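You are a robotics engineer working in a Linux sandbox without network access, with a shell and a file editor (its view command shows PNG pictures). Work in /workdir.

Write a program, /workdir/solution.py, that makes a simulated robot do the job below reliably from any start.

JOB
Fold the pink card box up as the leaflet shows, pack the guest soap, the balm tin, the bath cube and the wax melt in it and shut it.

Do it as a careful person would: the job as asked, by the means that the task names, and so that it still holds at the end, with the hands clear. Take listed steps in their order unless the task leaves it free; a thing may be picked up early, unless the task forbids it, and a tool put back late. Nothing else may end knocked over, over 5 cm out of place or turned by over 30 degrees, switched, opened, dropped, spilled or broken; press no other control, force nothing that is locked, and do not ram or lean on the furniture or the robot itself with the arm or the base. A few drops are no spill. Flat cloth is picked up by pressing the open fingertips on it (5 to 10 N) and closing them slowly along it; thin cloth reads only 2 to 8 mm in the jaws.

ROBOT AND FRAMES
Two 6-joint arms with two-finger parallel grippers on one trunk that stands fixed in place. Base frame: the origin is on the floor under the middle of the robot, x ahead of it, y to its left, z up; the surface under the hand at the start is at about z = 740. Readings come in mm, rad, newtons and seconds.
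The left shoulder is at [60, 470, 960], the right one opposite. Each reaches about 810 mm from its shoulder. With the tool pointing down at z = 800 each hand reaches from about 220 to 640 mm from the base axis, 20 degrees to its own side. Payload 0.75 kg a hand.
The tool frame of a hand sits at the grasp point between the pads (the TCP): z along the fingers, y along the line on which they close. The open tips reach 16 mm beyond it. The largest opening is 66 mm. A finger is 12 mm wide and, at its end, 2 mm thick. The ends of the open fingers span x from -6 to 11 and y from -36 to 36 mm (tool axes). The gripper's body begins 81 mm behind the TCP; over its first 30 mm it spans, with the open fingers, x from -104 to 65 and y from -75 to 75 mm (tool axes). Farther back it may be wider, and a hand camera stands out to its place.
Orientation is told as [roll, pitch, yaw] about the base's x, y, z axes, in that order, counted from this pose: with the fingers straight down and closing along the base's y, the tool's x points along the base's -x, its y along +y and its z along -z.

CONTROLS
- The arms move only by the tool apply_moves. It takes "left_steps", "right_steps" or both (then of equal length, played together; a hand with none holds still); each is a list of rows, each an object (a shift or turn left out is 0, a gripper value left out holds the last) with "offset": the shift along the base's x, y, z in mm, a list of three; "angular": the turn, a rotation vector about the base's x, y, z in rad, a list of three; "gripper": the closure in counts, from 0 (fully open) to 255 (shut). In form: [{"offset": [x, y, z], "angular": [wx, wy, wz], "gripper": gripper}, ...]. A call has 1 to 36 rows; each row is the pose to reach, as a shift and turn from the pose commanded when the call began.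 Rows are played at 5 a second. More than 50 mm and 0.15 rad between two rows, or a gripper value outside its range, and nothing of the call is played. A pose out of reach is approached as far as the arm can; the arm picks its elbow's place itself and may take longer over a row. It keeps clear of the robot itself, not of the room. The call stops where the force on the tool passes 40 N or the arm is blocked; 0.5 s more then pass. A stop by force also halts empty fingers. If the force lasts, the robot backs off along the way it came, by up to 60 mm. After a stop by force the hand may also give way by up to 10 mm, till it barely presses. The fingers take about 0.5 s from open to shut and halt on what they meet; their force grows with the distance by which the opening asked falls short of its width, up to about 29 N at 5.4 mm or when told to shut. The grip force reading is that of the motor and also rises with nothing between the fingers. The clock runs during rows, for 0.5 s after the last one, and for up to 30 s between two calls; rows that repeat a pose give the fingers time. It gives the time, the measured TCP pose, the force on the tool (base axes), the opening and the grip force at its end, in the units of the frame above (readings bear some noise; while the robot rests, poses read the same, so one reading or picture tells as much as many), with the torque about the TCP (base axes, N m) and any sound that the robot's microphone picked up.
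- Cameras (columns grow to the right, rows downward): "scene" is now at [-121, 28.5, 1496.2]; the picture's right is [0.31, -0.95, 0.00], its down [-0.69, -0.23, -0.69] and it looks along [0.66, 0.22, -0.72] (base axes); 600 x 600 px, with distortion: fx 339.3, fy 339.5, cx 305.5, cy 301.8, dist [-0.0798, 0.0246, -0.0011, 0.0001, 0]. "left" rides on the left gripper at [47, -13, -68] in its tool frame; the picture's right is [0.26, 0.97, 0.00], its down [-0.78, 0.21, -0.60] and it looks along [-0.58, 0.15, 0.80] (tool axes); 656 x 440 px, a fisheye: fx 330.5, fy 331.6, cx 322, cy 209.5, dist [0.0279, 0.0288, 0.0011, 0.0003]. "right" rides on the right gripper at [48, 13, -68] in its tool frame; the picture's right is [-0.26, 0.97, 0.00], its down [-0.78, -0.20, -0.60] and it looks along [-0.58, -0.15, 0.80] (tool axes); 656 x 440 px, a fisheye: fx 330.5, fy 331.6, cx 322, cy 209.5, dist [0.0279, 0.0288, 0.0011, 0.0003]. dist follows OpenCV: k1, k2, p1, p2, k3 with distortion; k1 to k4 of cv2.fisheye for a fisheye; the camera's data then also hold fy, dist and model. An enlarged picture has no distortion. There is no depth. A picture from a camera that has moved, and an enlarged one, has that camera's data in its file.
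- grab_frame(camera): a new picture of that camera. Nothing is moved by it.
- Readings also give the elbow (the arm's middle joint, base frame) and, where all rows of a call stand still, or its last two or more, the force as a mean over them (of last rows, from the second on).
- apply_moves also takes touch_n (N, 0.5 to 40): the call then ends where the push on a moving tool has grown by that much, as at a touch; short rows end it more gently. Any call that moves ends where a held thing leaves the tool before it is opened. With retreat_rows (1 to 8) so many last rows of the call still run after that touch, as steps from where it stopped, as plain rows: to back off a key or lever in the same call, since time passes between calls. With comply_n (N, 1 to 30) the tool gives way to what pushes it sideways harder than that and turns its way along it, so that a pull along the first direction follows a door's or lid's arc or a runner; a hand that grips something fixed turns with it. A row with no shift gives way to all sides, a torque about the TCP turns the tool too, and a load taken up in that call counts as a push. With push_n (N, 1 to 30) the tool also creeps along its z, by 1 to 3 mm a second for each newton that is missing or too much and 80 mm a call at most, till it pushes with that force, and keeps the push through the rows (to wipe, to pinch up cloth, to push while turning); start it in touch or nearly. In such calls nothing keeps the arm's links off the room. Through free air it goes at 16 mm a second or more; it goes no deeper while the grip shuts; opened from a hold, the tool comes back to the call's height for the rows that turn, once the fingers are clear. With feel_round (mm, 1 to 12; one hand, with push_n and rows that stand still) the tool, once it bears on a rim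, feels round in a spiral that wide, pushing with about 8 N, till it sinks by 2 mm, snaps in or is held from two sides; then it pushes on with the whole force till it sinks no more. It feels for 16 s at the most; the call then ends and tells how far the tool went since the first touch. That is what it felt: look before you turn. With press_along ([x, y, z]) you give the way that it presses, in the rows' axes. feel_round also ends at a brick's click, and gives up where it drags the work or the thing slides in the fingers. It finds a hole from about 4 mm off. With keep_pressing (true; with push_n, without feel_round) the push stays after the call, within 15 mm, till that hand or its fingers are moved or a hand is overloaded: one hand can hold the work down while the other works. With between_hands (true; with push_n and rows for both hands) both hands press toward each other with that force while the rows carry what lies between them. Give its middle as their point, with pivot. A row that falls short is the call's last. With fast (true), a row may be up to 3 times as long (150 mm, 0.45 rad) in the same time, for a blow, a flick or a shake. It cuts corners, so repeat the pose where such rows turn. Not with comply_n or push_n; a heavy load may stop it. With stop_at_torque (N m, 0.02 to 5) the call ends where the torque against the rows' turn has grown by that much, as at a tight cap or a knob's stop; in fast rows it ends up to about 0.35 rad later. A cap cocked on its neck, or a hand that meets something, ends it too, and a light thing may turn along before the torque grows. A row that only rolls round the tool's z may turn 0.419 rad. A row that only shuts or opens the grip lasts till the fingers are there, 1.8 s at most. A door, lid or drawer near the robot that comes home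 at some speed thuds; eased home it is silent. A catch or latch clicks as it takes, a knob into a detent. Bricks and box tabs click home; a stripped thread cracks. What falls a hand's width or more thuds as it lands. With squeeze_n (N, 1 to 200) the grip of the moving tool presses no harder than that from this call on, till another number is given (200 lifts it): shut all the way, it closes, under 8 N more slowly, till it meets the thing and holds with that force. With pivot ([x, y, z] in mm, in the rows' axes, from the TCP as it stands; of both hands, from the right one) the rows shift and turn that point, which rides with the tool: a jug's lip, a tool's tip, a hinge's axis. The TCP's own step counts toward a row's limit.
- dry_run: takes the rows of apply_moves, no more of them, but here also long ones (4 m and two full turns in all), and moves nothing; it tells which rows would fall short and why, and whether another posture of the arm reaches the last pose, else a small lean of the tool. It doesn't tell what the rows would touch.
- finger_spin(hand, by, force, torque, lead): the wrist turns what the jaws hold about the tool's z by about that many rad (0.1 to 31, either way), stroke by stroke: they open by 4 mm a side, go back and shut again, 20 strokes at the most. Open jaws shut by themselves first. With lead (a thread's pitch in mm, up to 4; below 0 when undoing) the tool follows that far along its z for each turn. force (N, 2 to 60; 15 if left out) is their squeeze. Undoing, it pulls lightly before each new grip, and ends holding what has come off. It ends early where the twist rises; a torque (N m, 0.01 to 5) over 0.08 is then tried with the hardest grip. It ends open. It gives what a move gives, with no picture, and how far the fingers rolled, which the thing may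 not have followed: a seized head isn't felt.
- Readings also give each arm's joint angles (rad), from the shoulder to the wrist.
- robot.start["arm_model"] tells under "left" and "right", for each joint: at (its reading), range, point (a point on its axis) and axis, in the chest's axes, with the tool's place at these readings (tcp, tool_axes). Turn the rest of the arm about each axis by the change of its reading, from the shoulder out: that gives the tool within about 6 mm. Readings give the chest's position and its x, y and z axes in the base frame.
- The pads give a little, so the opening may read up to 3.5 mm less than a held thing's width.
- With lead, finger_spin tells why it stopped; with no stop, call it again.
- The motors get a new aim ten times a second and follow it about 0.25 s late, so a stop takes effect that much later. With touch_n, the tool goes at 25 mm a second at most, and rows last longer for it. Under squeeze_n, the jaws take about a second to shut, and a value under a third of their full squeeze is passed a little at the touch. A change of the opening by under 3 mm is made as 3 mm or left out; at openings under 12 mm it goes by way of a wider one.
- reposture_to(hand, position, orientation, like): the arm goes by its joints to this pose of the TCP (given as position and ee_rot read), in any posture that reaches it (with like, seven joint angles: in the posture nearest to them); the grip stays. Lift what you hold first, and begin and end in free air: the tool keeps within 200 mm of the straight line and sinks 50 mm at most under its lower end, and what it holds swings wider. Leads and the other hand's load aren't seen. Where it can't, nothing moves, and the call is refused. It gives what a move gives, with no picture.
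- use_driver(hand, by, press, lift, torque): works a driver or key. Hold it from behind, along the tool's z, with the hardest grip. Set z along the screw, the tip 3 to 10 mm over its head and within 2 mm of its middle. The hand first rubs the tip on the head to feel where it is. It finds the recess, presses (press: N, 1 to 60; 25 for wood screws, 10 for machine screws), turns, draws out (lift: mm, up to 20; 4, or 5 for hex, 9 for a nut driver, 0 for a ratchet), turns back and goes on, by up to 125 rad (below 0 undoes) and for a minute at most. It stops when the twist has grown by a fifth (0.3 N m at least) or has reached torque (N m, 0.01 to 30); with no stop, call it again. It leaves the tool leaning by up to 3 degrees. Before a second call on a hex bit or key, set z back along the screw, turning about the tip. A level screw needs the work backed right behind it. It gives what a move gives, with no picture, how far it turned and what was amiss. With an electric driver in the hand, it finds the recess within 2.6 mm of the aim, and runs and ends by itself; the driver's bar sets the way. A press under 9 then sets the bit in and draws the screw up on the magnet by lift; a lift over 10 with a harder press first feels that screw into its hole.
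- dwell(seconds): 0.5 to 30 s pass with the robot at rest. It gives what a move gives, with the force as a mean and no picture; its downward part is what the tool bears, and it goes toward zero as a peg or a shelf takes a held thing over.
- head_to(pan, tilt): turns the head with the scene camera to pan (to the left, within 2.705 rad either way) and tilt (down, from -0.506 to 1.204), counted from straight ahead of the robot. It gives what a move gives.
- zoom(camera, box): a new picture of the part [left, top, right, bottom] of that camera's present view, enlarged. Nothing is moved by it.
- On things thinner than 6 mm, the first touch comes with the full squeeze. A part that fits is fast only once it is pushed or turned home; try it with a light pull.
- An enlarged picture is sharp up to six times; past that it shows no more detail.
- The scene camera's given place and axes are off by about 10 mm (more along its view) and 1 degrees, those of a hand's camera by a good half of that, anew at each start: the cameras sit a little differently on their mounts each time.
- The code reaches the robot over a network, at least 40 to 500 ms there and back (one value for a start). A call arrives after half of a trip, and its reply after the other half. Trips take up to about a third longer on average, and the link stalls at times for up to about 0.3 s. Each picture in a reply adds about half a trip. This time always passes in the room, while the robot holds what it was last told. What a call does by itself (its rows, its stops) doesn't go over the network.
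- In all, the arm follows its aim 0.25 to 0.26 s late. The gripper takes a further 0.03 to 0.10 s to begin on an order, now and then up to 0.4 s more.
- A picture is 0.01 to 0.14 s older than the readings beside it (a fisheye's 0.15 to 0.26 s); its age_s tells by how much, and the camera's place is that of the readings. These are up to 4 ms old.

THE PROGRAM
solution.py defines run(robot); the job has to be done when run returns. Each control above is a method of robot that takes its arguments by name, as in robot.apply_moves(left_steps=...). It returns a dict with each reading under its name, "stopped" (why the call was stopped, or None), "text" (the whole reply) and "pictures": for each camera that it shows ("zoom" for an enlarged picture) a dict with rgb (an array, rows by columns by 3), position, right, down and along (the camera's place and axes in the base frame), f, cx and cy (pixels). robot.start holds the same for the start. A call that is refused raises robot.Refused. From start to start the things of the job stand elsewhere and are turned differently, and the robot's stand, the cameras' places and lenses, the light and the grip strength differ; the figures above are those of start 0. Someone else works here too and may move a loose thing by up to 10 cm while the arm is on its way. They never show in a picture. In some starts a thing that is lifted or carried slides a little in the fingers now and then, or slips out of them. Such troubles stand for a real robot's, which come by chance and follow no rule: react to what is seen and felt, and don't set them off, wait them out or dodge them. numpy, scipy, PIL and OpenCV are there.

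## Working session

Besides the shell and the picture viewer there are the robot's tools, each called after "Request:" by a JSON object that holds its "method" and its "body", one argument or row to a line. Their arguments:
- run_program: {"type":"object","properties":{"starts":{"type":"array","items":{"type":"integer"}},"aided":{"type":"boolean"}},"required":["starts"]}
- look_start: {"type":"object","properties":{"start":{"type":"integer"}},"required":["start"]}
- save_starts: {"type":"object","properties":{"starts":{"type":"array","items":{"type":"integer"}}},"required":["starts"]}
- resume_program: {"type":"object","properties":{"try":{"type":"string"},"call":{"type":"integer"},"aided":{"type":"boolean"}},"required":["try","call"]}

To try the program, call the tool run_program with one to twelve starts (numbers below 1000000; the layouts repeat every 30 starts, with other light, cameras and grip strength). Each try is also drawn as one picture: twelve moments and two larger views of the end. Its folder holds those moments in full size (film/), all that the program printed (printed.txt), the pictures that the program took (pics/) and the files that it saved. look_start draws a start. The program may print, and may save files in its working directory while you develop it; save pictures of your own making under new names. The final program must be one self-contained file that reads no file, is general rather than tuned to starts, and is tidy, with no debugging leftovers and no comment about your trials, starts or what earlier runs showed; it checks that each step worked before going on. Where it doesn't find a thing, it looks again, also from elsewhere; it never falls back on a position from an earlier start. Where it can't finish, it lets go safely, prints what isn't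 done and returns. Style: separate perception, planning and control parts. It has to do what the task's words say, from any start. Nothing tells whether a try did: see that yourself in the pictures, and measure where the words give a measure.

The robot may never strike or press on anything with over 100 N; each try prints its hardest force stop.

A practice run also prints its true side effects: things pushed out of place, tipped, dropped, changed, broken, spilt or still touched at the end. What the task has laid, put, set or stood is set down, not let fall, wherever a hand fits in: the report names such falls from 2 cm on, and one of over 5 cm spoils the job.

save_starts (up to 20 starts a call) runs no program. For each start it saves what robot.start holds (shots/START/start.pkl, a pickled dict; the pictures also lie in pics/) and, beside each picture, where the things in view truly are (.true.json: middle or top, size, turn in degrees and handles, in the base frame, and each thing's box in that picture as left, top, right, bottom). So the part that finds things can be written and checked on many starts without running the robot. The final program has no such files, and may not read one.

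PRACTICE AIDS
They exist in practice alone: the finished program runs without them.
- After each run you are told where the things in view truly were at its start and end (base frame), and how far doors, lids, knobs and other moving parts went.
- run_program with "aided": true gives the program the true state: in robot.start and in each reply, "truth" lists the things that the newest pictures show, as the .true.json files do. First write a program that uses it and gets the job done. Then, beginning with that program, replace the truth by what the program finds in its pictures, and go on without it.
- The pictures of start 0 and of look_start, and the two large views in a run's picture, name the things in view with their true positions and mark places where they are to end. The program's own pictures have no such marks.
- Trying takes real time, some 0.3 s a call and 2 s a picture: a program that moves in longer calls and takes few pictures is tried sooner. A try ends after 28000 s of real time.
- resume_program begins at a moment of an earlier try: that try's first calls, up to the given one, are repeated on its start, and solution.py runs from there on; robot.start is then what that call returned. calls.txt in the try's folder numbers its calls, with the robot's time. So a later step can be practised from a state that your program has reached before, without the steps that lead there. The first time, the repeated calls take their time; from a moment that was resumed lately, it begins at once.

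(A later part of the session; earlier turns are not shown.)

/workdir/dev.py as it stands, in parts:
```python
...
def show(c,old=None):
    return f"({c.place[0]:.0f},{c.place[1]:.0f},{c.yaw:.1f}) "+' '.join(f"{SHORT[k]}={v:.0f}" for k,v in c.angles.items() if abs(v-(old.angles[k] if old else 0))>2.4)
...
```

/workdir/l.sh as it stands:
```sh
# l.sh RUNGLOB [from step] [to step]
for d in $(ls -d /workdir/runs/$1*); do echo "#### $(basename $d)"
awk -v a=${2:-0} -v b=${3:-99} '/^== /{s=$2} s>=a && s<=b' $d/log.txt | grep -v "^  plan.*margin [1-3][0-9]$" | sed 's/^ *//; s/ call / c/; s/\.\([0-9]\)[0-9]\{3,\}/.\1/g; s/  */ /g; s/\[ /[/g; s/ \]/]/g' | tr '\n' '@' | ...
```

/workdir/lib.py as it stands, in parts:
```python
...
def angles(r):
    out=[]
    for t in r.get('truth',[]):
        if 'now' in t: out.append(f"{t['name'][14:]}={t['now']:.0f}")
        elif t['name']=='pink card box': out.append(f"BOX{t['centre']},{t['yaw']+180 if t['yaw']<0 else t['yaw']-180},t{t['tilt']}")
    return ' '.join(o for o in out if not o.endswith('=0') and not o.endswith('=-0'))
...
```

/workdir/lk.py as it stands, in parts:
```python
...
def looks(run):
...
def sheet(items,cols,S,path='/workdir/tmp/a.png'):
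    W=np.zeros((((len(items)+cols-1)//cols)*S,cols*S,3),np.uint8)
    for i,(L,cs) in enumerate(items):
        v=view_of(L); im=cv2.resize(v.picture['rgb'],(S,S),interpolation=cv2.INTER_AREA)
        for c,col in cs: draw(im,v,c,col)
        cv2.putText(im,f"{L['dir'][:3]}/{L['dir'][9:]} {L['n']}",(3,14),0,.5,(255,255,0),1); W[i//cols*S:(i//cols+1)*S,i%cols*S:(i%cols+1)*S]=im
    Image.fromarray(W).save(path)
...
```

```bash
cd /workdir; cat core.py carton.py dev.py; cat lk.py; ls runs/107_start60; sed -n '/^== 21/,$p' runs/107_start60/log.txt | cut -c1-200; tail -22 runs/107_start60/calls.txt | cut -c1-200
```

```text
from geo import *
'## Control: the arms, their errors and their softness'
JOINTS=[0,1,3,4,5,6]
CHEST=np.array([0,0,960.])
WORK_MIDDLE=np.array([400.,0,800])
'# For each joint: how far friction makes it trail (rad), its sag under load (rad per N m) and its stiffness (N m per rad).'
TRAIL=np.array([4,10.6,7.6,1.2,1.4,4.8])*1e-3
SAG=np.array([0,2.6,2.7,15,11,0])*1e-3
STIFFNESS=np.array([250,265,227,60,120,20.])
class Chain:
    """The kinematics of an arm as its joints read."""
    def __init__(s,model):
        s.at=np.array(model['at'])[JOINTS]; s.limits=np.array(model['range'])[JOINTS]
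        s.points=np.array(model['point'])[JOINTS]+CHEST; s.axes=np.array([unit(axis) for axis in np.array(model['axis'])[JOINTS]])
        s.tcp=np.array(model['tcp'])+CHEST; U,_,V=np.linalg.svd(np.array(model['tool_axes']).T); s.tool_axes=U@V
        tcp,_,points,axes=s.forward(np.zeros(6)); s.sign=np.sign(axes.sum(1)); s.shoulder=points[1]
        upper=points[2]-points[1]; s.upper=np.linalg.norm(upper); s.crook=np.arctan2(upper[0],upper[2])
        s.fore=np.linalg.norm(points[4]-points[2]); s.hand=np.linalg.norm(tcp-points[4])
    def forward(s,q):
        """The tool's position and axes, and each joint's point and axis."""
        R=np.eye(3); shift=np.zeros(3); points=np.empty((6,3)); axes=np.empty((6,3))
        for i in range(6):
            points[i]=R@s.points[i]+shift; axes[i]=R@s.axes[i]
            R=R@turn(s.axes[i]*(q[i]-s.at[i])); shift=points[i]-R@s.points[i]
        return R@s.tcp+shift,R@s.tool_axes,points,axes
    def inverse(s,position,R):
        """Joint angles with the elbow up and the wrist bent down."""
        wrist=position-s.hand*R[:,2]-s.shoulder
        bend=np.arccos(np.clip((wrist@wrist-s.upper**2-s.fore**2)/(2*s.upper*s.fore),-1,1))
        rise=np.arctan2(np.hypot(*wrist[:2]),wrist[2])-np.arctan2(s.fore*np.sin(bend),s.upper+s.fore*np.cos(bend))
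        waist=np.arctan2(wrist[1],wrist[0]); M=turn([0,-rise-bend,0])@turn([0,0,-waist])@R
        return s.sign*[waist,rise-s.crook,bend+s.crook,np.arctan2(M[1,2],M[0,2]),np.arccos(np.clip(M[2,2],-1,1)),np.arctan2(M[2,1],-M[2,0])]
    def room(s,q):
        """How far the joints are from a limit, a straight wrist or a stretched elbow."""
        return min(q[4]-0.15,q[2]-s.crook-0.15,*(s.limits[:,1]-q),*(q-s.limits[:,0]))
    def levers(s,q):
        """Each joint's torque for each newton at the fingertips."""
        position,R,points,axes=s.forward(q)
        return np.cross(axes,position+TIP*R[:,2]-points)*1e-3
    def weight(s,q):
        """Each joint's torque from the weight of the links."""
        _,R,points,axes=s.forward(q); upper,fore=points[2]-points[1],points[4]-points[2]
        links=[(1,0.8,points[1]+0.69*upper),(2,0.32,points[2]+0.35*fore),(3,0.41,points[2]+0.84*fore),(5,0.715,points[4]+R@[-10,0,96])]
        return np.array([-9.81e-3*sum(mass*cross(axes[i],middle-points[i])[2] for last,mass,middle in links if last>=i) for i in range(6)])
    def command(s,q,force,heading=0):
        """The pose to command so that the joints, heading this way, come to q and the fingertips push with this force."""
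        return s.forward(q+TRAIL*heading-SAG*s.weight(q)+s.levers(q)@force/STIFFNESS)[:2]
class Arm:
    """One arm, aimed at true poses.

    Its errors are those of the six joints, of the camera's mount and of its base, with turns in hundredths of a rad."""
    def __init__(s,name,start):
        s.name=name; s.chain=Chain(start['arm_model'][name]); s.errors=np.zeros(18); s.update(start)
        s.aim=s.q; s.heading=np.zeros(6); s.lessons=0; s.opening=OPEN; s.sent=(s.read[0]+8*UP,DOWNWARD)
    def update(s,reply):
        roll,pitch,yaw=reply[s.name+'_ee_rot']
        s.read=np.array(reply[s.name+'_position']),turn([0,0,yaw])@turn([0,pitch,0])@turn([roll,0,0])@DOWNWARD
        s.width=reply[s.name+'_width']; rounded=np.array(reply[s.name+'_joint angles'])[JOINTS]; q=s.chain.inverse(*s.read)
        s.q=q if np.abs(q-rounded).max()<0.01 else rounded
    def true_pose(s,q,errors=None):
        errors=s.errors if errors is None else errors
        position,R=s.chain.forward(q+errors[:6]/100)[:2]; base=turn(errors[12:15]/100)
        return base@(position-WORK_MIDDLE)+WORK_MIDDLE+errors[15:],base@R
    def goal(s): return (*s.true_pose(s.aim),s.opening)
    def lag(s): return np.linalg.norm(s.true_pose(s.q)[0]-s.goal()[0])
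    def joints_for(s,pose):
        base=turn(s.errors[12:15]/100).T
        return s.chain.inverse(base@(pose[0]-s.errors[15:]-WORK_MIDDLE)+WORK_MIDDLE,base@pose[1])-s.errors[:6]/100
    def room_at(s,pose): return s.chain.room(s.joints_for(pose))
    def camera(s,picture,q,errors=None):
        """The true axes and position of the camera that took this picture."""
        errors=s.errors if errors is None else errors
        read_position,read_R=s.chain.forward(q)[:2]; position,R=s.true_pose(q,errors)
        axes=read_R.T@np.array([picture[key] for key in ('right','down','along')]).T
        return R@turn(errors[6:9]/100)@axes,position+R@(read_R.T@(picture['position']-read_position)+errors[9:12])
    def command_for(s,q,force):
        s.heading=np.clip(s.heading+(q-s.aim)/0.002,-1,1); s.aim=q
        return s.chain.command(q,force,s.heading)
    def force_to_close_in(s):
        """The added force at the fingertips that would take up the present lag."""
        levers=s.chain.levers(s.aim)
        return np.linalg.solve(levers.T@(levers/STIFFNESS[:,None]),levers.T@(s.aim-s.q))
    def learn(s):
        """In free air, what is left of the lag is a bias of the commands."""
        wanted,reached=s.chain.forward(s.aim),s.chain.forward(s.q); s.lessons+=1; gain=max(1/s.lessons,0.15)
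        s.sent=s.sent[0]+gain*(reached[0]-wanted[0]),turn(gain*turn_vector(reached[1]@wanted[1].T))@s.sent[1]
    def start_over(s,where_read):
        s.aim=s.q; s.lessons=0; s.sent=s.read if where_read else s.command_for(s.q,np.zeros(3))
def rows_between(first,last,shift,angle):
    turned=np.linalg.norm(turn_vector(last[1]@first[1].T))
    return max(1,int(np.ceil(max(np.linalg.norm(last[0]-first[0])/shift,turned/angle))))
class Motion:
    """Moves both arms; a move that is stopped or out of reach raises a Setback."""
    def __init__(s,robot):
        s.robot=robot; s.arms={hand:Arm(hand,robot.start) for hand in HANDS}; s.heard=''
    def joints(s,hand,pose):
        q=s.arms[hand].joints_for(pose)
        if s.arms[hand].chain.room(q)<-0.04: raise Setback(f'the {hand} hand cannot reach')
        return q
    def go(s,**goals):
        """Through free air, straight in the joints."""
        ways={hand:s.joints(hand,goal)-s.arms[hand].aim for hand,goal in goals.items()}
        rows=int(max(np.abs(way/[.08,.08,.1,.14,.14,.14]).max() for way in ways.values()))+2
        s.play({hand:[(s.arms[hand].aim+way*t,goals[hand][2],np.zeros(3)) for t in [*shares(rows),1]] for hand,way in ways.items()})
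        for hand in goals: s.arms[hand].learn()
    def move(s,step=30,wait=0,force=None,**options):
        """Along straight lines through each hand's poses, with one force for a hand or one for each pose."""
        paths={hand:options.pop(hand) for hand in HANDS if hand in options}
        tracks={hand:[] for hand in paths}; last={hand:s.arms[hand].goal() for hand in paths}
        for i in range(max(map(len,paths.values()))):
            poses={hand:path[min(i,len(path)-1)] for hand,path in paths.items()}
            rows=max(rows_between(last[hand],poses[hand],step,0.12) for hand in paths)
            for hand in paths:
                loads=np.reshape((force or {}).get(hand,np.zeros(3)),(-1,3)); before,load=loads[np.clip([i-1,i],0,len(loads)-1)]
                for t in shares(rows):
                    pose=between(last[hand],poses[hand],t); tracks[hand].append((s.joints(hand,pose),pose[2],before+(load-before)*t))
            last=poses
        s.play({hand:track+track[-1:]*wait for hand,track in tracks.items()},**options)
    def persist(s,**move):
        """A move that is taken up again, straight toward its end, if it is stopped."""
        for _ in range(4):
            try: return s.move(**move)
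            except Setback:
                move={**move,**{hand:move[hand][-1:] for hand in HANDS if hand in move}}
                move['force']={hand:np.reshape(loads,(-1,3))[-1] for hand,loads in move.get('force',{}).items()}
        s.move(**move)
    def insist(s,hand,pose,load,most):
        """Pushes toward the pose, as much harder as the arm lags."""
        for _ in range(2):
            load=load+0.7*s.arms[hand].force_to_close_in(); load=load*min(1,most/np.linalg.norm(load))
            s.move(**{hand:[pose]},force={hand:load})
    def play(s,tracks,**options):
        """Sends tracks of joint angles, opening and force as rows."""
        rows={hand:[] for hand in tracks}; last={hand:(*s.arms[hand].sent,s.arms[hand].opening) for hand in tracks}
        for states in zip(*tracks.values()):
            poses={hand:(*s.arms[hand].command_for(q,force),opening) for hand,(q,opening,force) in zip(tracks,states)}
            count=max(rows_between(last[hand],poses[hand],49,0.148) for hand in tracks)
            for hand in tracks: rows[hand]+=[between(last[hand],poses[hand],t) for t in shares(count)]
            last=poses
        while any(rows.values()):
            steps={}
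            for hand in tracks:
                arm=s.arms[hand]; batch,rows[hand]=rows[hand][:36],rows[hand][36:]
                steps[hand+'_steps']=[{'offset':(position-arm.sent[0]).tolist(),'angular':turn_vector(R@arm.sent[1].T).tolist(),'gripper':int(round(255*(1-opening/OPEN)))} for position,R,opening in batch]
                arm.sent,arm.opening=batch[-1][:2],batch[-1][2]
            reply=s.robot.apply_moves(**steps,**options); s.heard+=''.join(line for line in reply['text'].split('\n') if line.startswith('heard'))
            for arm in s.arms.values(): arm.update(reply)
            short='out of reach' in reply['text']
            if short or reply['stopped']:
                for hand in tracks if short else HANDS: s.arms[hand].start_over(where_read=not short)
                raise OutOfReach('a pose was out of reach') if short else Setback(reply['stopped'])
from geo import *
'## The things of the job'
"# The carton's frame lies in the middle of its base: x toward the far side, y toward the front wall."
HALF_CARD=1.4
def mirrored(points): return [(-x,y) for x,y in points[::-1]]
def symmetric(points): return points+mirrored(points)
def panels():
    """Each panel's parent, a point of its crease, the way out from the crease and its outline, all in the flat blank."""
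    table={'base':(None,(0,-132.6),(0,1),symmetric([(96.5,-81.5),(96.5,81.5)])),
     'front wall':('base',(0,81.5),(0,1),symmetric([(97.5,81.5),(97.5,132.5)])),
     'wall top':('front wall',(0,132.5),(0,1),symmetric([(94,132.5),(93.7,139.5)])),
     'inner wall':('wall top',(0,139.5),(0,1),symmetric([(93.7,139.5),(92,188.3),(71,188.3),(69,191.2),(37,191.2),(35,188.3)])),
     'back wall':('base',(0,-81.5),(0,-1),symmetric([(96.5,-132.6),(96.5,-81.5)])),
     'lid':('back wall',(0,-132.6),(0,-1),symmetric([(92,-285.7),(92,-132.6)])),
     'flap':('lid',(0,-285.7),(0,-1),symmetric([(76.5,-327.6),(87,-285.7)]))}
    for end,sign,flip in (('far',1,list),('near',-1,mirrored)):
        side=end+' side'
        table[side]=('base',(96.5*sign,0),(sign,0),flip([(96.5,-78.2),(147.7,-78.2),(147.7,78.2),(96.5,78.2)]))
        table[end+' front ear']=(side,(123*sign,78.2),(0,1),flip([(99.5,78.2),(146,78.2),(146,118.5),(136.5,138),(99.5,138)]))
        table[end+' back ear']=(side,(123*sign,-78.2),(0,-1),flip([(99.5,-136),(136,-136),(146,-116),(146,-78.2),(99.5,-78.2)]))
        table[end+' wing']=('lid',(92*sign,-224),(sign,0),flip([(92,-278),(135.5,-262),(135.5,-186),(123,-163),(112,-149),(102,-141.5),(92,-139)]))
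    return table
PANELS=panels()
FRONT=('front wall','wall top','inner wall')
LOCKED={'front wall':90,'wall top':80,'inner wall':100}
CORNERS=('near side','far side','near front ear','far front ear')
BACK=('back wall','lid','flap')
TRAY=(300,130)
TRAY_FLOOR=746.
TREATS={'guest soap':(60,40,22),'balm tin':(42,42,19),'bath cube':(38,38,24),'wax melt':(50,36,18)}
def on_panel(name,out,along=0):
    """A place on a panel, measured from its crease."""
    _,point,way,_=PANELS[name]
    return [point[0]+out*way[0]-along*way[1],point[1]+out*way[1]+along*way[0],0]
def top_of(name):
    length,width,_=TREATS[name]
    if name=='balm tin': return np.array([(cos(a),sin(a)) for a in range(0,360,20)])*width/2
    return rectangle(length,width)
class Carton:
    """Where the carton lies and how far each crease is bent.

    The base's own angle lifts the front about the lid's crease."""
    def __init__(s,place,yaw,angles=None):
        s.place=np.array(place[:2],float); s.yaw=yaw; s.angles=angles or dict.fromkeys(PANELS,0.)
        s.frames={None:(spin(yaw),np.array([*s.place,TABLE+HALF_CARD]))}
        s.axes,s.centre=s.frame('base')
    def moved(s,place,yaw): return Carton(place,yaw,s.angles)
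    def bent(s,angles): return Carton(s.place,s.yaw,{**s.angles,**angles})
    def bent_to(s,names,angles): return s.bent(dict(zip(names,angles)))
    def tilted(s,angle): return s.bent({'base':angle})
    def angles_of(s,names): return tuple(s.angles[name] for name in names)
    def toward(s,other,share): return s.moved(s.place+share*(other.place-s.place),s.yaw+share*wrap(other.yaw-s.yaw))
    def is_near(s,other,distance,angle): return np.linalg.norm(s.place-other.place)<distance and abs(wrap(s.yaw-other.yaw))<angle
    def frame(s,name):
        """The turn and shift that take a panel from the flat blank to where it is."""
        if name not in s.frames:
            parent,point,out,_=PANELS[name]; R,shift=s.frame(parent)
            point=np.array([*point,0.]); fold=spin(s.angles[name],(out[1],-out[0],0))
            s.frames[name]=R@fold,shift+R@(point-fold@point)
        return s.frames[name]
    def at(s,name,points):
        R,shift=s.frame(name)
        return np.asarray(points,float)@R.T+shift
    def local(s,name,points):
        R,shift=s.frame(name)
        return (points-shift)@R
    def normal(s,name):
        """Out of the panel's inner face."""
        return s.frame(name)[0][:,2]
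    def faces(s,eye):
        """The corners of each panel's face that is turned to the eye."""
        return [s.at(name,[(x,y,side) for x,y in outline]) for name,(*_,outline) in PANELS.items() for side in [np.sign(s.local(name,eye)[2])*HALF_CARD]]
    def distance(s,points):
        """From each point to the nearest panel, taken as a rectangle."""
        nearest=np.inf
        for name,(*_,outline) in PANELS.items():
            local=s.local(name,points); local[...,:2]-=np.clip(local[...,:2],np.min(outline,0),np.max(outline,0))
            nearest=np.minimum(nearest,(local*local).sum(-1))
        return np.sqrt(nearest)-HALF_CARD
    def surface(s,names=tuple(PANELS)[1:]):
        """Points all over these panels."""
        points=[]
        for name in names:
            outline=np.float32(PANELS[name][3]); grid=product(*[sweep(a,b,10) for a,b in zip(outline.min(0),outline.max(0))])
            points.append(s.at(name,[(x,y,0) for x,y in grid if cv2.pointPolygonTest(outline,(float(x),float(y)),True)>-0.1]))
        return np.vstack(points)
    def raised_parts(s):
        points=s.surface()
        return points[points[:,2]>TABLE+9]
# dev only: call counting, checkpoints, truth
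import pickle,os,glob,time,traceback
import job,vision
from job import *
NAMES={'right side':'near side','left side':'far side','right front ear':'near front ear','left front ear':'far front ear','right back ear':'near back ear','left back ear':'far back ear','right lid wing':'near wing','left lid wing':'far wing','lid flap':'flap'}
SHORT={'base':'tilt','front wall':'F','wall top':'T','inner wall':'I','back wall':'B','lid':'L','flap':'P',**{k:''.join(w[0] for w in k.split()) for k in PANELS if k[:3] in('far','nea')}}
PIVOT={'near wing':(-92.1,-209.3),'far wing':(92.1,-209.3)}
class Counted:
    def __init__(s,robot,n=0): s.robot=robot; s.n=n; s.start=robot.start; s.Refused=robot.Refused; s.truth=None; s.time=0; s.high={}; s.forces={}
    def __getattr__(s,k):
        f=getattr(s.robot,k)
        def g(**kw):
            s.n+=1; r=f(**kw); s.time=r.get('time_s',s.time)
            if k in('zoom','grab_frame'): s.truth=r.get('truth')
            if k=='apply_moves' and 'left_contact_force' in r:
                s.forces={h:np.array(r[h+'_contact_force']) for h in HANDS}
                for h,f_ in s.forces.items():
                    size=np.linalg.norm(f_)
                    if size>31 and abs(size-s.high.get(h,0))>2: log(f'  F{s.n}{h[0]}={size:.0f}'); s.high[h]=size
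                    if size<25: s.high[h]=0
            for l in r['text'].split('\n'):
                if k=='apply_moves' and not l.startswith(('left_','right_','time_s','chest','head pan','stops so far')) and 'joints allow' not in l and l: log('  text:',l[:200])
            return r
        return g
def from_truth(truth,old):
    """-> carton, names seen"""
    ang=dict(old.angles); P=[];Q=[]
    T={NAMES.get(t['name'][14:],t['name'][14:]):t for t in truth if t['name'].startswith('pink card box')}
    for k,t in T.items():
        if 'now' in t: ang[k]=t['now']
    c=Carton((0,0),0,{**ang,'base':0})
    for k,t in T.items():
        if k=='': P.append(c.centre); Q.append(t['centre'])
        elif 'pivot' in t and (PANELS[k][0]=='base' or PANELS[k][0] in T): P.append(c.at(PANELS[k][0],[*PIVOT.get(k,PANELS[k][1]),0])); Q.append(t['pivot'])
    if len(P)<4: return old.bent(ang),set(T)
    P=np.array(P,float)-c.centre;Q=np.array(Q,float); U,_,V=np.linalg.svd((Q-Q.mean(0)).T@(P-P.mean(0))); R=U@np.diag([1,1,np.linalg.det(U@V)])@V
    t=Q.mean(0)-R@P.mean(0); yaw=np.degrees(np.arctan2(R[1,0],R[0,0])); tilt=np.degrees(np.arcsin(R[2,1])); tilt=tilt if tilt>3.5 else 0
    c=Carton((0,0),yaw,{**ang,'base':tilt}); c=c.moved(t[:2]-c.centre[:2],yaw); c.lift=t[2]-c.centre[2]
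    return c,set(T)
def show(c,old=None):
    return f"({c.place[0]:.0f},{c.place[1]:.0f},{c.yaw:.1f}) "+' '.join(f"{SHORT[k]}={v:.0f}" for k,v in c.angles.items() if abs(v-(old.angles[k] if old else 0))>2.4)
def differ(a,b,seen=()):
    d=a.place-b.place; dy=wrap(a.yaw-b.yaw)
    return (f"d({d[0]:.1f},{d[1]:.1f},{dy:.1f}) " if np.abs(d).max()>1.5 or abs(dy)>.7 else '')+' '.join(f"{SHORT[k]}{v-b.angles[k]:+.0f}" for k,v in a.angles.items() if (k in seen or k=='base') and abs(v-b.angles[k])>(3.5 if k in('lid','base') else 6))
class Sure:
    doubt=dict.fromkeys(PANELS,0); share=1
class DevEyes(Eyes):
    use_truth=False; gauge=None; last=None; true=None
    def close_view(s,*a):
        s.view=Eyes.close_view(s,*a); return s.view
    def settle(s,*a):
        c=Eyes.settle(s,*a); r=s.room
        log('  room edge',r.edge,'leaflet',r.leaflet,'tray',r.tray,r.tray_yaw,'right %.0f'%r.tray_right,show(c))
        if s.robot.truth: s.gauge=(from_truth(s.robot.truth,c)[0],c); s.true=c; log('  gauge',differ(*s.gauge))
        return c
    def truly(s,expected):
        a,b=s.gauge; t,seen=from_truth(s.robot.truth,s.true.bent({k:expected.angles[k] for k in expected.angles if s.last is None or expected.angles[k]!=s.last.angles[k]}))
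        s.true=t if len(seen)<3 else t.moved(b.place+spin(b.yaw-a.yaw)[:2,:2]@(t.place-a.place),t.yaw+b.yaw-a.yaw); return s.true,seen
    def track(s,expected,loose):
        if not hasattr(s,'fixed'): s.fixed={'base'}
        if type(s.robot.robot).__name__=='Fake': s.tracker=Sure(); return expected.bent({k:expected.angles[k]-4 for k in BACK[:2] if k in loose and 24<expected.angles[k]<28})
        t0=time.time()
        c=Eyes.track(s,expected,loose); note=('q%.2f'%s.tracker.share if s.tracker.share<.9 else '')+''.join(f' {SHORT[k]}~' for k in loose if s.tracker.doubt[k]>6 and len(loose)<9 and k not in FRONT)
        view=s.view; t=seen=None
        if s.robot.truth and s.gauge: t,seen=s.truly(expected)
        with open('looks.pkl','ab') as f: pickle.dump(dict(n=s.robot.n,picture={k:v for k,v in view.picture.items() if k!='rgb'},camera=view.camera,expected=expected,loose=dict(loose),fixed=set(s.fixed),true=t,seen=seen,got=c,hands={h:(*a.true_pose(a.q),a.width) for h,a in s.arms.items()}),f)
        log('   ',s.robot.n,show(c,s.last),('ERR '+differ(c,t,seen) if t and differ(c,t,seen) else ''),note); s.last=c
        return c
def spy(s):
    if s.eyes.gauge: s.robot_.zoom(camera='scene',box=[200,220,420,440]); log('      spy',show(s.eyes.truly(s.carton)[0],s.carton),[(a.true_pose(a.q)[0]-a.goal()[0]).round() for a in s.arms.values()],*s.robot_.forces.values(),' '.join(f"{t['name'][14:]}={t['now']:.0f}" for t in s.robot_.truth if t['name'][14:] in(('back wall','lid','lid flap') if s.carton.angles['front wall']>80 else FRONT)))
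job.Eyes=DevEyes
def link(j,robot): j.eyes.room and j.eyes.room.__dict__.setdefault('span',(j.eyes.room.obstacles[0,1],j.eyes.room.obstacles[j.eyes.room.obstacles[:,2]==TABLE][:,1].max())); j.plan.__dict__.setdefault('latest',{}); j.plan.__dict__.setdefault('refused',Counter()); j.robot_=j.motion.robot=j.eyes.robot=robot
def run(robot,first=0,last=99,src=None,truth=False,spying=False):
    robot=Counted(robot); DevEyes.use_truth=truth
    if spying: job.spy=spy
    if isinstance(src,dict): n=int(os.getcwd().split('start')[-1]); run_,first=src[n]; src=f'{run_}_start{n}'
    if src:
        j=pickle.load(open(glob.glob(f'/workdir/runs/{src}*/ck_{first}.pkl')[0],'rb')); robot.n=j.n
        if isinstance(j.holding,set): j.holding={h:[(0,-55),(0,-45)] for h in j.holding}; j.station=(front_station(j.eyes.room),j.slide_blank)
    else: j=Job(robot)
    for i,step in enumerate([*j.steps(),None] if 0 else each(j)):
        if i<first: continue
        j.n=robot.n; link(j,None); j.eyes.view=j.eyes.tracker=None; pickle.dump(j,open(f'ck_{i}.pkl','wb')); link(j,robot)
        log('==',i,'call',robot.n,'t',robot.time)
        if i==last or step is None: break
        try: step()
        except Unfinished as e: log('!! UNFINISHED',e); j.get_clear(); break
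        except Exception: log(traceback.format_exc()); raise
def each(j):
    yield from j.steps()
    yield None
# dataset of looks
import sys,pickle,glob,os; sys.path.insert(0,'/workdir')
from dev import *
from PIL import Image
def looks(run):
    out=[]
    for d in sorted(glob.glob(f'/workdir/runs/{run}*')):
        if not os.path.exists(d+'/looks.pkl'): continue
        f=open(d+'/looks.pkl','rb'); files=sorted(glob.glob(d+'/pics/*zoom.png'),key=lambda p:int(os.path.basename(p).split('_')[0])); calls=[int(l.split()[0]) for l in open(d+'/calls.txt') if ' zoom' in l]; pics=dict(zip(calls[::-1],files[::-1]))
        while True:
            try: L=pickle.load(f)
            except EOFError: break
            L['dir']=os.path.basename(d); L['file']=pics.get(L['n']); out.append(L)
    return out
def view_of(L):
    P={**L['picture'],'rgb':np.array(Image.open(L['file']).convert('RGB'))}; k=1100/P['f']
    if k<.9:
        n=int(600*k); k=n/600; P.update(rgb=cv2.resize(P['rgb'],(n,n),interpolation=cv2.INTER_AREA),f=P['f']*k,cx=(P['cx']+.5)*k-.5,cy=(P['cy']+.5)*k-.5)
        if 'fy' in P: P['fy']*=k
    return View(P,L['camera'])
def draw(im,view,c,col):
    k=im.shape[0]/view.rgb.shape[0]
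    for name,(*_,o) in PANELS.items():
        cv2.polylines(im,[np.int32(((view.project(c.at(name,np.pad(o,((0,0),(0,1)))))+.5)*k-.5)*16)],True,col,1,cv2.LINE_AA,4)
def sheet(items,cols,S,path='/workdir/tmp/a.png'):
    W=np.zeros((((len(items)+cols-1)//cols)*S,cols*S,3),np.uint8)
    for i,(L,cs) in enumerate(items):
        v=view_of(L); im=cv2.resize(v.picture['rgb'],(S,S),interpolation=cv2.INTER_AREA)
        for c,col in cs: draw(im,v,c,col)
        cv2.putText(im,f"{L['dir'][:3]}/{L['dir'][9:]} {L['n']}",(3,14),0,.5,(255,255,0),1); W[i//cols*S:(i//cols+1)*S,i%cols*S:(i%cols+1)*S]=im
    Image.fromarray(W).save(path)
if __name__=='__main__':
    Ls=looks(sys.argv[1]); ns=[int(a) for a in sys.argv[4:]]
    sheet([(L,[]) for L in Ls if not ns or L['n'] in ns],int(sys.argv[2]),int(sys.argv[3]))
calls.txt
ck_0.pkl
ck_1.pkl
ck_10.pkl
ck_11.pkl
ck_12.pkl
ck_13.pkl
ck_14.pkl
ck_15.pkl
ck_16.pkl
ck_17.pkl
ck_18.pkl
ck_19.pkl
ck_2.pkl
ck_20.pkl
ck_21.pkl
ck_22.pkl
ck_3.pkl
ck_4.pkl
ck_5.pkl
ck_6.pkl
ck_7.pkl
ck_8.pkl
ck_9.pkl
film
film.png
log.txt
looks.pkl
pics
printed.txt
solution.py
== 21 call 278 t 686.9
  plan left (0, -1) margin 30
  plan right (-15, 300) margin 30
    283 (409,-0,-22.4) B=82 L=75 P=34 ERR L+5 P-8 
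  !! SETBACK the finger slipped off the flap
    294 (407,-4,-22.2) L=96 P=-22 ERR d(-14.5,-24.9,3.3) tilt-20 L+53 P-65 q0.80
== 22 call 294 t 726.1
273 679.2 s apply_moves
274 680.5 s apply_moves
275 682.5 s apply_moves
276 686.9 s apply_moves
277 687.1 s zoom
278 687.6 s zoom
279 693.5 s apply_moves
280 695.2 s apply_moves
281 696.6 s apply_moves
282 701.0 s apply_moves
283 701.3 s zoom
284 705.7 s apply_moves
285 707.0 s apply_moves
286 709.8 s apply_moves
287 715.5 s apply_moves
288 717.2 s apply_moves
289 720.8 s apply_moves
290 722.5 s apply_moves
291 726.1 s apply_moves
292 726.3 s zoom
293 728.2 s zoom
294 728.7 s zoom
```

```bash
cd /workdir; python3 - <<'E'
from lk import *
Ls=[L for L in looks('107_start60') if L['n'] in (278,283,294)]
items=[(L,[]) for L in Ls]+[(L,[(L['got'],(0,255,0))]) for L in Ls]
sheet(items,len(Ls),500)
for L in Ls: print(L['n'],show(L['got']),'|',show(L['true']))
E
bash l.sh 107_start72 3 9 | cut -c1-1800; for s in 58 59 62 63 66 69 76 77 78 83; do bash l.sh 107_start$s 21 21| cut -c1-300 | tail -1; done
```

```text
283 (409,-0,-22.4) F=90 T=80 I=100 B=82 L=75 P=34 fs=90 ffe=90 fbe=85 fw=93 ns=90 nfe=90 nbe=85 nw=87 | (408,-0,-22.5) F=90 T=80 I=99 B=85 L=71 P=42 fs=89 ffe=90 fbe=89 fw=91 ns=89 nfe=91 nbe=85 nw=88
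294 (407,-4,-22.2) F=90 T=80 I=100 B=82 L=96 P=-22 fs=90 ffe=90 fbe=85 fw=93 ns=90 nfe=90 nbe=85 nw=87 | (421,20,-25.5) tilt=20 F=90 T=80 I=99 B=85 L=42 P=43 fs=89 ffe=90 fbe=89 fw=91 ns=89 nfe=90 nbe=85 nw=88
#### 107_start72
== 3 c62 t 155.0 ; 69 (371,-61,28.9) tilt=10 L=10  ; grip left 4.4 lag 3.1 ; 76 (371,-59,28.7) tilt=-0 L=20 fs=55  ; 78 (376,-59,28.6) tilt=21 fw=2 nw=-4 ERR d(3.6,0.4,-0.2)  ; grip right 3.2 lag 2.1 ; 86 (377,-59,29.0) tilt=0 fw=-1 ns=55 nw=0 ns~ ; 88 (376,-59,29.0) ns=53 ns~
== 4 c88 t 215.2 ; 92 (377,-59,29.0)  ; 99 (377,-58,28.9) ns=79 nfe=-15 nbe=-15  ; 106 (378,-58,28.9) ns=88 nfe=-38 nbe=-39 
== 5 c106 t 245.7 ; 114 (378,-58,29.0) fs=84 ffe=-32 fbe=-33 
== 6 c114 t 264.4 ; grip left 2.0 lag 0.8 ; 120 (378,-58,28.8) nfe=76 
== 7 c120 t 282.5 ; grip left 2.0 lag 1.5 ; 126 (378,-57,28.9) ffe=77 
== 8 c126 t 300.4 ; 132 (377,-61,28.8) tilt=6 L=6 ERR d(1.8,-0.2,-0.1)  ; grip left 2.4 lag 2.2 ; 139 (378,-61,29.0) tilt=0 F=27 T=17 I=17 L=16 fbe=-30 ERR d(1.7,0.2,-0.3) F+11 q0.89 ; 142 (378,-61,29.2) T=55 I=46 ns=82 ERR T+7 I+39 
== 9 c142 t 337.2 ; 146 (381,-62,27.6) F=7 T=44 I=5 ERR T+10  ; 152 (382,-63,27.4) T=35 I=2 ERR T+16  ; 157 (382,-63,27.4) ERR T+16  ; !! UNFINISHED folding the front wall
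== 21 c281 t 647.2 ; 286 (409,-1,-23.3) B=85 L=69  ; 295 (411,1,-23.1) L=93 P=88 L~
== 21 c285 t 688.2 ; 290 (408,-0,-23.5) B=91 L=61  ; 299 (409,1,-23.1) B=88 L=93 P=88 L~
== 21 c303 t 692.4 ; 308 (406,1,-22.8) B=86 L=69  ; 317 (408,2,-22.9) L=93 P=88 L~
== 21 c281 t 683.8 ; 286 (403,-3,-24.2) B=91 L=64 ERR fbe-6  ; 295 (403,-1,-23.9) B=87 L=93 P=88 L~
== 21 c288 t 713.5 ; 293 (408,-1,-23.5) B=91 L=63  ; 302 (409,1,-23.2) B=88 L=93 P=88 L~
== 21 c297 t 699.1 ; 302 (407,3,-22.7) B=86 L=69  ; 311 (409,4,-23.1) L=93 P=88 L~
== 21 c305 t 753.3 ; 310 (403,1,-23.1) B=91 L=61  ; 321 (404,5,-22.6) B=88 L=93 P=88 q0.85 L~
== 21 c306 t 702.0 ; 311 (408,-6,-23.5) B=86 L=69  ; 320 (411,-5,-24.1) L=93 P=88 L~
== 21 c309 t 702.0 ; 314 (408,-0,-22.8) B=85 L=69 ERR fbe-6  ; 323 (409,1,-22.8) L=93 P=88 ERR fbe-7 q0.88 L~
== 21 c294 t 715.6 ; 299 (408,2,-23.9) B=91 L=64  ; 308 (410,5,-23.8) B=87 L=93 P=88 L~
```

View /workdir/tmp/a.png

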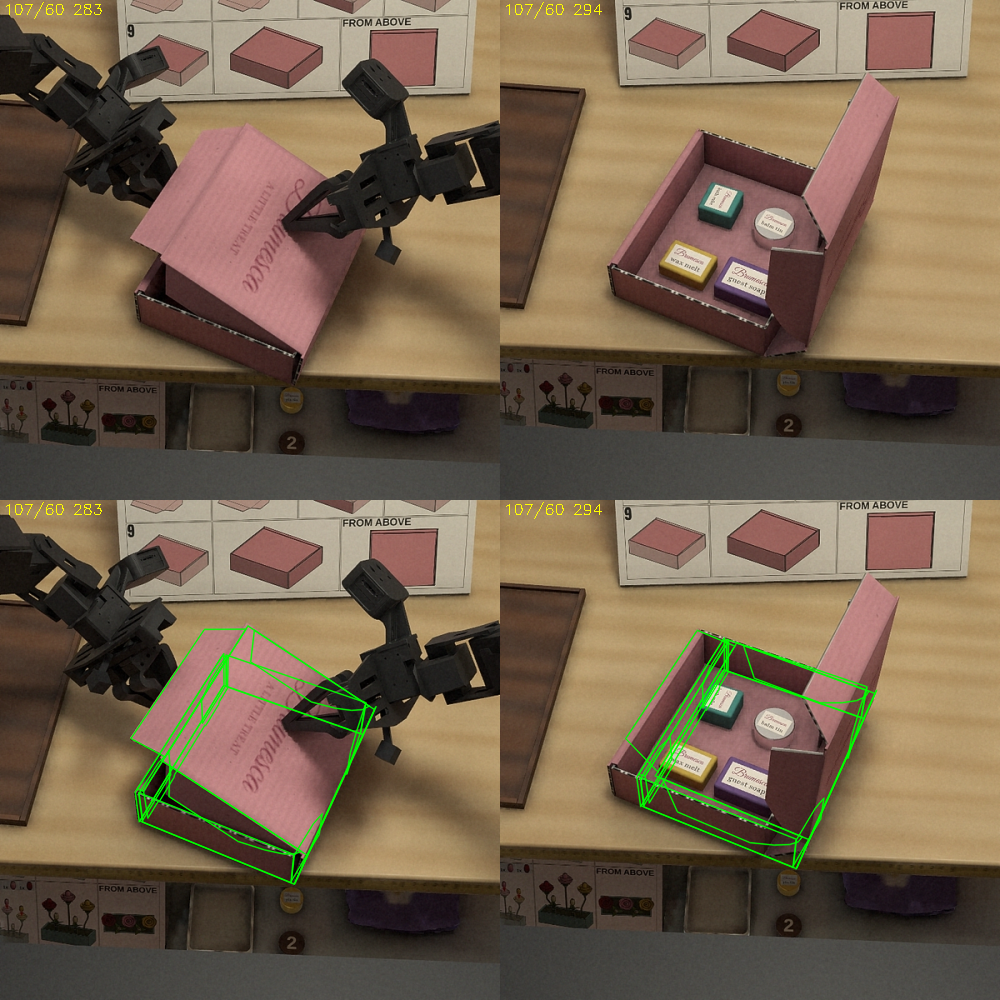

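```bash
cd /workdir; ls runs/107_start60/film runs/107_start60/pics | tail -30; python3 - <<'E'
from lk import *
Ls=[L for L in looks('107_start72') if L['n'] in (139,142,146)]
items=[(L,[]) for L in Ls]+[(L,[(L['got'],(0,255,0))]) for L in Ls]
sheet(items,len(Ls),500)
for L in Ls: print(L['n'],show(L['got']),'|',show(L['true']))
E
for s in 58 59 60 62 63 66 69 76 77 78 83; do bash l.sh 107_start$s 8 9| cut -c1-700 ; done
```

```text
256_zoom.json
256_zoom.png
264_zoom.json
264_zoom.png
272_zoom.json
272_zoom.png
276_zoom.json
276_zoom.png
277_zoom.json
277_zoom.png
279_left.json
279_left.png
290_left.json
290_left.png
301_left.json
301_left.png
313_left.json
313_left.png
323_zoom.json
323_zoom.png
324_zoom.json
324_zoom.png
329_zoom.json
329_zoom.png
339_zoom.json
339_zoom.png
340_zoom.json
340_zoom.png
341_zoom.json
341_zoom.png
139 (378,-61,29.0) F=27 T=17 I=17 L=16 fs=84 ffe=77 fbe=-30 ns=86 nfe=78 nbe=-39 | (377,-61,29.3) F=16 T=14 I=18 L=18 fs=83 ffe=76 fbe=-30 ns=86 nfe=77 nbe=-38
142 (378,-61,29.2) F=26 T=55 I=46 L=16 fs=82 ffe=77 fbe=-30 ns=82 nfe=77 nbe=-39 | (377,-61,29.3) F=22 T=48 I=6 L=18 fs=81 ffe=77 fbe=-30 ns=82 nfe=77 nbe=-38
146 (381,-62,27.6) F=7 T=44 I=5 L=16 fs=82 ffe=77 fbe=-30 ns=82 nfe=77 nbe=-38 | (380,-62,27.7) F=9 T=34 I=5 L=18 fs=81 ffe=77 fbe=-30 ns=82 nfe=77 nbe=-38
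#### 107_start58
== 8 c122 t 296.9 ; 128 (409,-46,33.4) tilt=5 L=5  ; grip left 2.0 lag 0.4 ; 135 (413,-51,34.0) tilt=-0 F=13 T=17 I=17 L=15  ; 138 (414,-52,34.0) F=23 T=48 I=6 fs=83 
== 9 c138 t 336.7 ; 143 (415,-53,34.0) F=45 I=-0 ERR T+7 I-9 
#### 107_start59
== 8 c126 t 319.5 ; 132 (379,-44,29.7) tilt=5 L=5 ERR d(1.6,-0.0,-0.1)  ; grip left 2.9 lag 3.6 ; 140 (385,-52,30.7) tilt=-0 F=26 T=17 I=17 L=16 ERR F+8 q0.87 ; 143 (385,-53,30.8) F=18 T=52 I=9 ns=82 
== 9 c143 t 364.2 ; 148 (385,-53,30.8) F=45 I=-2 ERR I-8 
#### 107_start60
== 8 c116 t 305.1 ; 122 (407,-37,35.3) tilt=4 L=5 ERR d(1.6,0.6,-0.0)  ; grip left 2.2 lag 3.6 ; 129 (416,-49,35.9) tilt=-0 F=13 T=17 I=17 L=15 ERR I-7  ; 132 (416,-49,35.9) F=36 T=37 I=6 ERR F+12 T-8 
== 9 c132 t 344.9 ; 137 (419,-52,35.4) F=44 T=51 I=0 ERR T+9 I-10 
#### 107_start62
== 8 c114 t 282.1 ; 120 (402,-45,33.8) tilt=4 L=4 ERR tilt+4  ; !! SETBACK the blank did not rise ; 125 (402,-46,34.5) tilt=-0 T=-6 I=4 L=10  ; 129 (402,-46,34.5)  ; 136 (402,-46,34.4) L=30  ; 142 (402,-46,34.6) tilt=9 L=9 ERR d(1.7,0.1,-0.1)  ; grip left 3.8 lag 2.2 ; 149 (405,-48,35.4) tilt=-0 F=27 T=17 I=17 L=20 fbe=-31 ERR F+13 q0.88 ; 152 (405,-48,35.4) F=17 T=54 I=6 
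== 9 c152 t 370.9 ; 157 (406,-48,35.4) F=44 I=-1 ERR T+6 I-7 
#### 107_start63
== 8 c116 t 302.0 ; 122 (373,-37,28.2) tilt=8 L=8  ; grip left 3.6 lag 1.9 ; 130 (373,-34,28.2) tilt=0 F=25 T=17 I=17 L=19 ERR F+11 q0.88 ; 133 (373,-34,28.4) T=45 I=1 ERR T+7 
== 9 c133 t 346.9 ; 139 (373,-34,28.4) F=44 fs=83 
#### 107_start66
== 8 c125 t 329.9 ; 131 (375,-32,31.1) tilt=6 L=6 ERR d(1.9,0.2,-0.2)  ; grip left 3.4 lag 2.1 ; 139 (377,-32,31.0) tilt=0 F=26 T=17 I=17 L=18 fs=85 fbe=-32 ERR d(1.9,0.4,-0.2) F+10 q0.89 ; 142 (376,-32,31.2) T=48 I=5 ns=84 ERR T+10 
== 9 c142 t 374.2 ; 148 (376,-32,31.2) F=45 I=-2 ERR T+6 I-8 
#### 107_start69
== 8 c124 t 304.4 ; 130 (396,-48,36.7) tilt=4 L=4 ERR d(1.9,0.2,-0.1)  ; grip left 2.0 lag 2.4 ; 137 (399,-58,37.0) tilt=-0 F=14 T=17 I=17 L=13  ; 140 (399,-59,37.1) F=23 T=48 I=6 ns=82 
== 9 c140 t 342.0 ; 145 (399,-59,37.1) F=44 T=52 I=-1 ERR T+9 I-10 
#### 107_start76
== 8 c135 t 360.9 ; 141 (365,-58,28.6) tilt=6 L=6  ; grip left 1.9 lag 1.2 ; 149 (363,-55,28.4) tilt=0 F=25 T=17 I=17 L=17 ERR d(2.1,0.0,-0.4) F+10 q0.88 ; 152 (362,-55,28.5) T=48 I=3 ns=83 
== 9 c152 t 402.6 ; 158 (362,-55,28.5) F=44 T=51 I=0 ERR T+7 I-8 
#### 107_start77
== 8 c124 t 293.4 ; 130 (372,-58,28.9) tilt=3 L=4  ; !! SETBACK the blank did not rise ; 135 (373,-59,28.8) tilt=-0 T=-4 L=10  ; 139 (373,-59,28.8) L=12  ; 146 (373,-59,28.8) L=31  ; 152 (373,-57,28.6) tilt=10 L=10  ; grip left 4.1 lag 2.0 ; 159 (378,-61,29.1) tilt=-0 F=11 T=17 I=17 L=20 fbe=-30  ; 162 (378,-62,29.1) F=25 T=51 I=4 ns=82 
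== 9 c162 t 385.8 ; 167 (378,-62,29.0) F=44 T=47 
#### 107_start78
== 8 c125 t 300.9 ; 131 (405,-43,36.5) tilt=3 L=4 ERR d(2.1,0.4,-0.1)  ; !! SETBACK the blank did not rise ; 136 (404,-47,38.0) tilt=-0 T=-6 I=4 L=11  ; 140 (403,-47,38.0)  ; 147 (403,-47,38.0) L=30  ; 153 (403,-47,38.2) tilt=7 L=9 ERR d(2.0,0.1,-0.1)  ; grip left 4.7 lag 1.8 ; 160 (405,-50,38.4) tilt=-0 F=16 T=14 I=15 L=20  ; 163 (405,-50,38.6) F=23 T=49 I=5 ns=82 
== 9 c163 t 391.4 ; 168 (405,-50,38.5) F=44 T=52 I=-2 ERR I-7 
#### 107_start83
== 8 c111 t 288.4 ; 117 (370,-40,30.3) tilt=5 L=5 ERR d(1.6,0.3,-0.1)  ; F119l=32 ; text: stopped in row 7 (left hand): the force on the tool passed its limit at 52 N (the readings are from after the stop); the commanded pose is now the measured one ; !! SETBACK stopped in row 7 (left hand): the force on the tool passed its limit at 52 N (the readings are from after the stop); the commanded pose is now the measured one ; 124 (369,-39,29.7) tilt=-0 T=-5 L=9  ; 128 (370,-39,29.7) L=11  ; 135 (370,-40,29.7) L=29  ; 141 (370,-38,29.5) tilt=10 L=10  ; grip left 2.2 lag 0.6 ; 147 (367,-37,29.3) tilt=0 F=27 T=17 I=17 L=21 ERR F+12 q0.88 ; 150 (367,-36,29.4) F=22 T=53 I=6 
== 9 c150 t 384.3 ; 156 (367,-36,29.4) F=45 I=-1 ERR T+7 I-9 
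```

View /workdir/tmp/a.png

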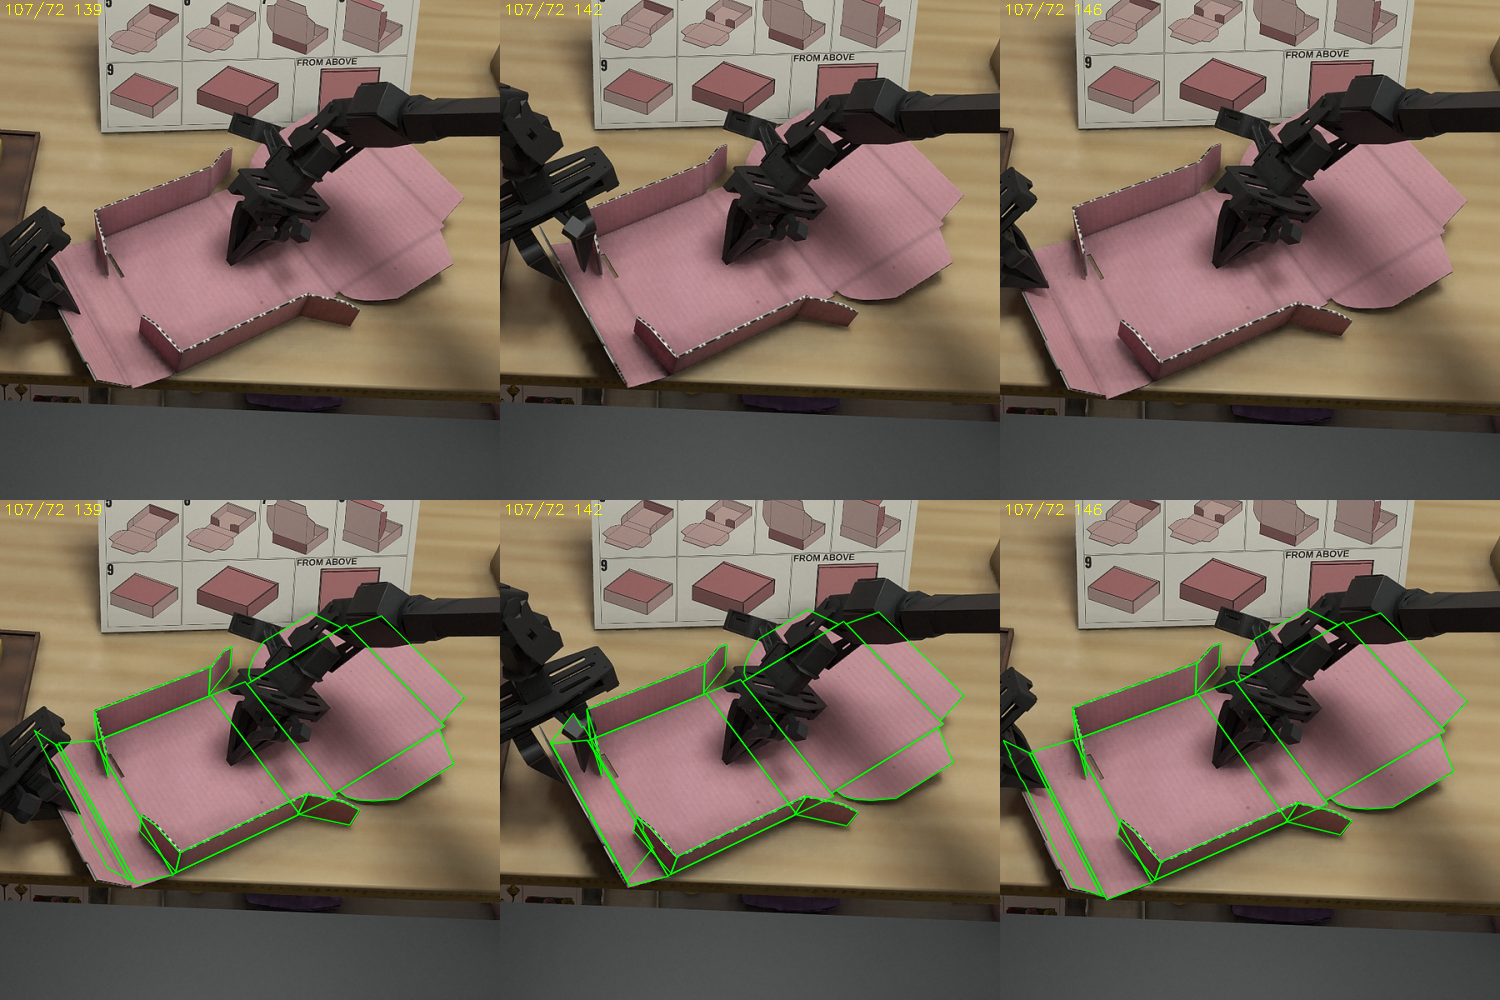

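```bash
cd /workdir; python3 - <<'E'
from lk import *
import re
for run in ('101','107'):
    Ls=looks(run)
    for a,b in zip(Ls,Ls[1:]):
        if a['dir']==b['dir'] and b['loose'].get('base') and len(b['loose'])==3 and b['expected'].angles['base']==9:
            print(a['dir'],b['n'],'sides' if a['got'].angles['far side']<20 else 'FRONT','before L %.0f (true %.0f) B %.0f'%(a['got'].angles['lid'],a['true'].angles['lid'],a['true'].angles['back wall']),'tilt %.1f'%b['got'].angles['base'])
E
ls runs/107_start60/film; sed -n '/^== 21/,$p' runs/107_start60/printed.txt | head; grep -c . runs/107_start60/printed.txt
```

```text
101_start51 63 sides before L 33 (true 32) B 0 tilt 9.3
101_start51 122 FRONT before L 21 (true 21) B 0 tilt 4.2
101_start52 61 sides before L 30 (true 30) B 0 tilt 10.3
101_start52 124 FRONT before L 21 (true 21) B 0 tilt 4.8
101_start53 62 sides before L 27 (true 27) B 0 tilt 8.7
101_start53 120 FRONT before L 20 (true 20) B 0 tilt 5.7
101_start54 64 sides before L 32 (true 31) B 0 tilt 9.6
101_start54 129 FRONT before L 21 (true 21) B 0 tilt 4.2
101_start55 67 sides before L 31 (true 31) B 0 tilt 9.3
101_start55 132 FRONT before L 21 (true 21) B 0 tilt 5.3
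101_start55 154 FRONT before L 16 (true 16) B 0 tilt 1.2
101_start55 176 FRONT before L 32 (true 32) B 0 tilt 10.1
101_start56 69 sides before L 31 (true 31) B 0 tilt 7.6
101_start56 99 FRONT before L 20 (true 20) B -0 tilt 3.0
101_start56 120 FRONT before L 32 (true 31) B 0 tilt 8.4
101_start56 189 FRONT before L 22 (true 22) B 0 tilt 3.8
101_start56 211 FRONT before L 32 (true 32) B 0 tilt 9.6
107_start58 63 sides before L 32 (true 32) B -0 tilt 8.8
107_start58 128 FRONT before L 21 (true 22) B 0 tilt 4.9
107_start59 69 sides before L 28 (true 28) B 0 tilt 8.9
107_start59 132 FRONT before L 18 (true 18) B 0 tilt 4.6
107_start60 64 sides before L 33 (true 32) B 0 tilt 9.5
107_start60 122 FRONT before L 21 (true 21) B 0 tilt 4.3
107_start62 60 sides before L 23 (true 23) B -0 tilt 6.2
107_start62 120 FRONT before L 19 (true 19) B 0 tilt 3.6
107_start62 142 FRONT before L 30 (true 30) B 0 tilt 8.6
107_start63 66 sides before L 28 (true 28) B 0 tilt 10.0
107_start63 122 FRONT before L 22 (true 22) B 0 tilt 7.5
107_start66 67 sides before L 30 (true 29) B 0 tilt 9.5
107_start66 131 FRONT before L 21 (true 22) B 0 tilt 6.0
107_start69 64 sides before L 33 (true 33) B 0 tilt 9.3
107_start69 130 FRONT before L 21 (true 21) B 0 tilt 4.1
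107_start72 69 sides before L 32 (true 32) B 0 tilt 9.8
107_start72 132 FRONT before L 22 (true 22) B 0 tilt 6.2
107_start76 62 sides before L 27 (true 27) B 0 tilt 9.0
107_start76 141 FRONT before L 18 (true 18) B 0 tilt 6.0
107_start77 66 sides before L 24 (true 24) B 0 tilt 8.0
107_start77 130 FRONT before L 20 (true 20) B 0 tilt 3.1
107_start77 152 FRONT before L 31 (true 32) B 0 tilt 10.3
107_start78 69 sides before L 32 (true 32) B 0 tilt 8.8
107_start78 131 FRONT before L 20 (true 21) B 0 tilt 2.5
107_start78 153 FRONT before L 30 (true 30) B 0 tilt 7.3
107_start83 61 sides before L 28 (true 28) B 0 tilt 9.7
107_start83 117 FRONT before L 18 (true 18) B 0 tilt 4.7
107_start83 141 FRONT before L 29 (true 28) B 0 tilt 10.0
00_0s.png
01_24s.png
02_67s.png
03_95s.png
04_131s.png
05_168s.png
06_238s.png
07_301s.png
08_375s.png
09_468s.png
10_651s.png
11_729s.png
0
```

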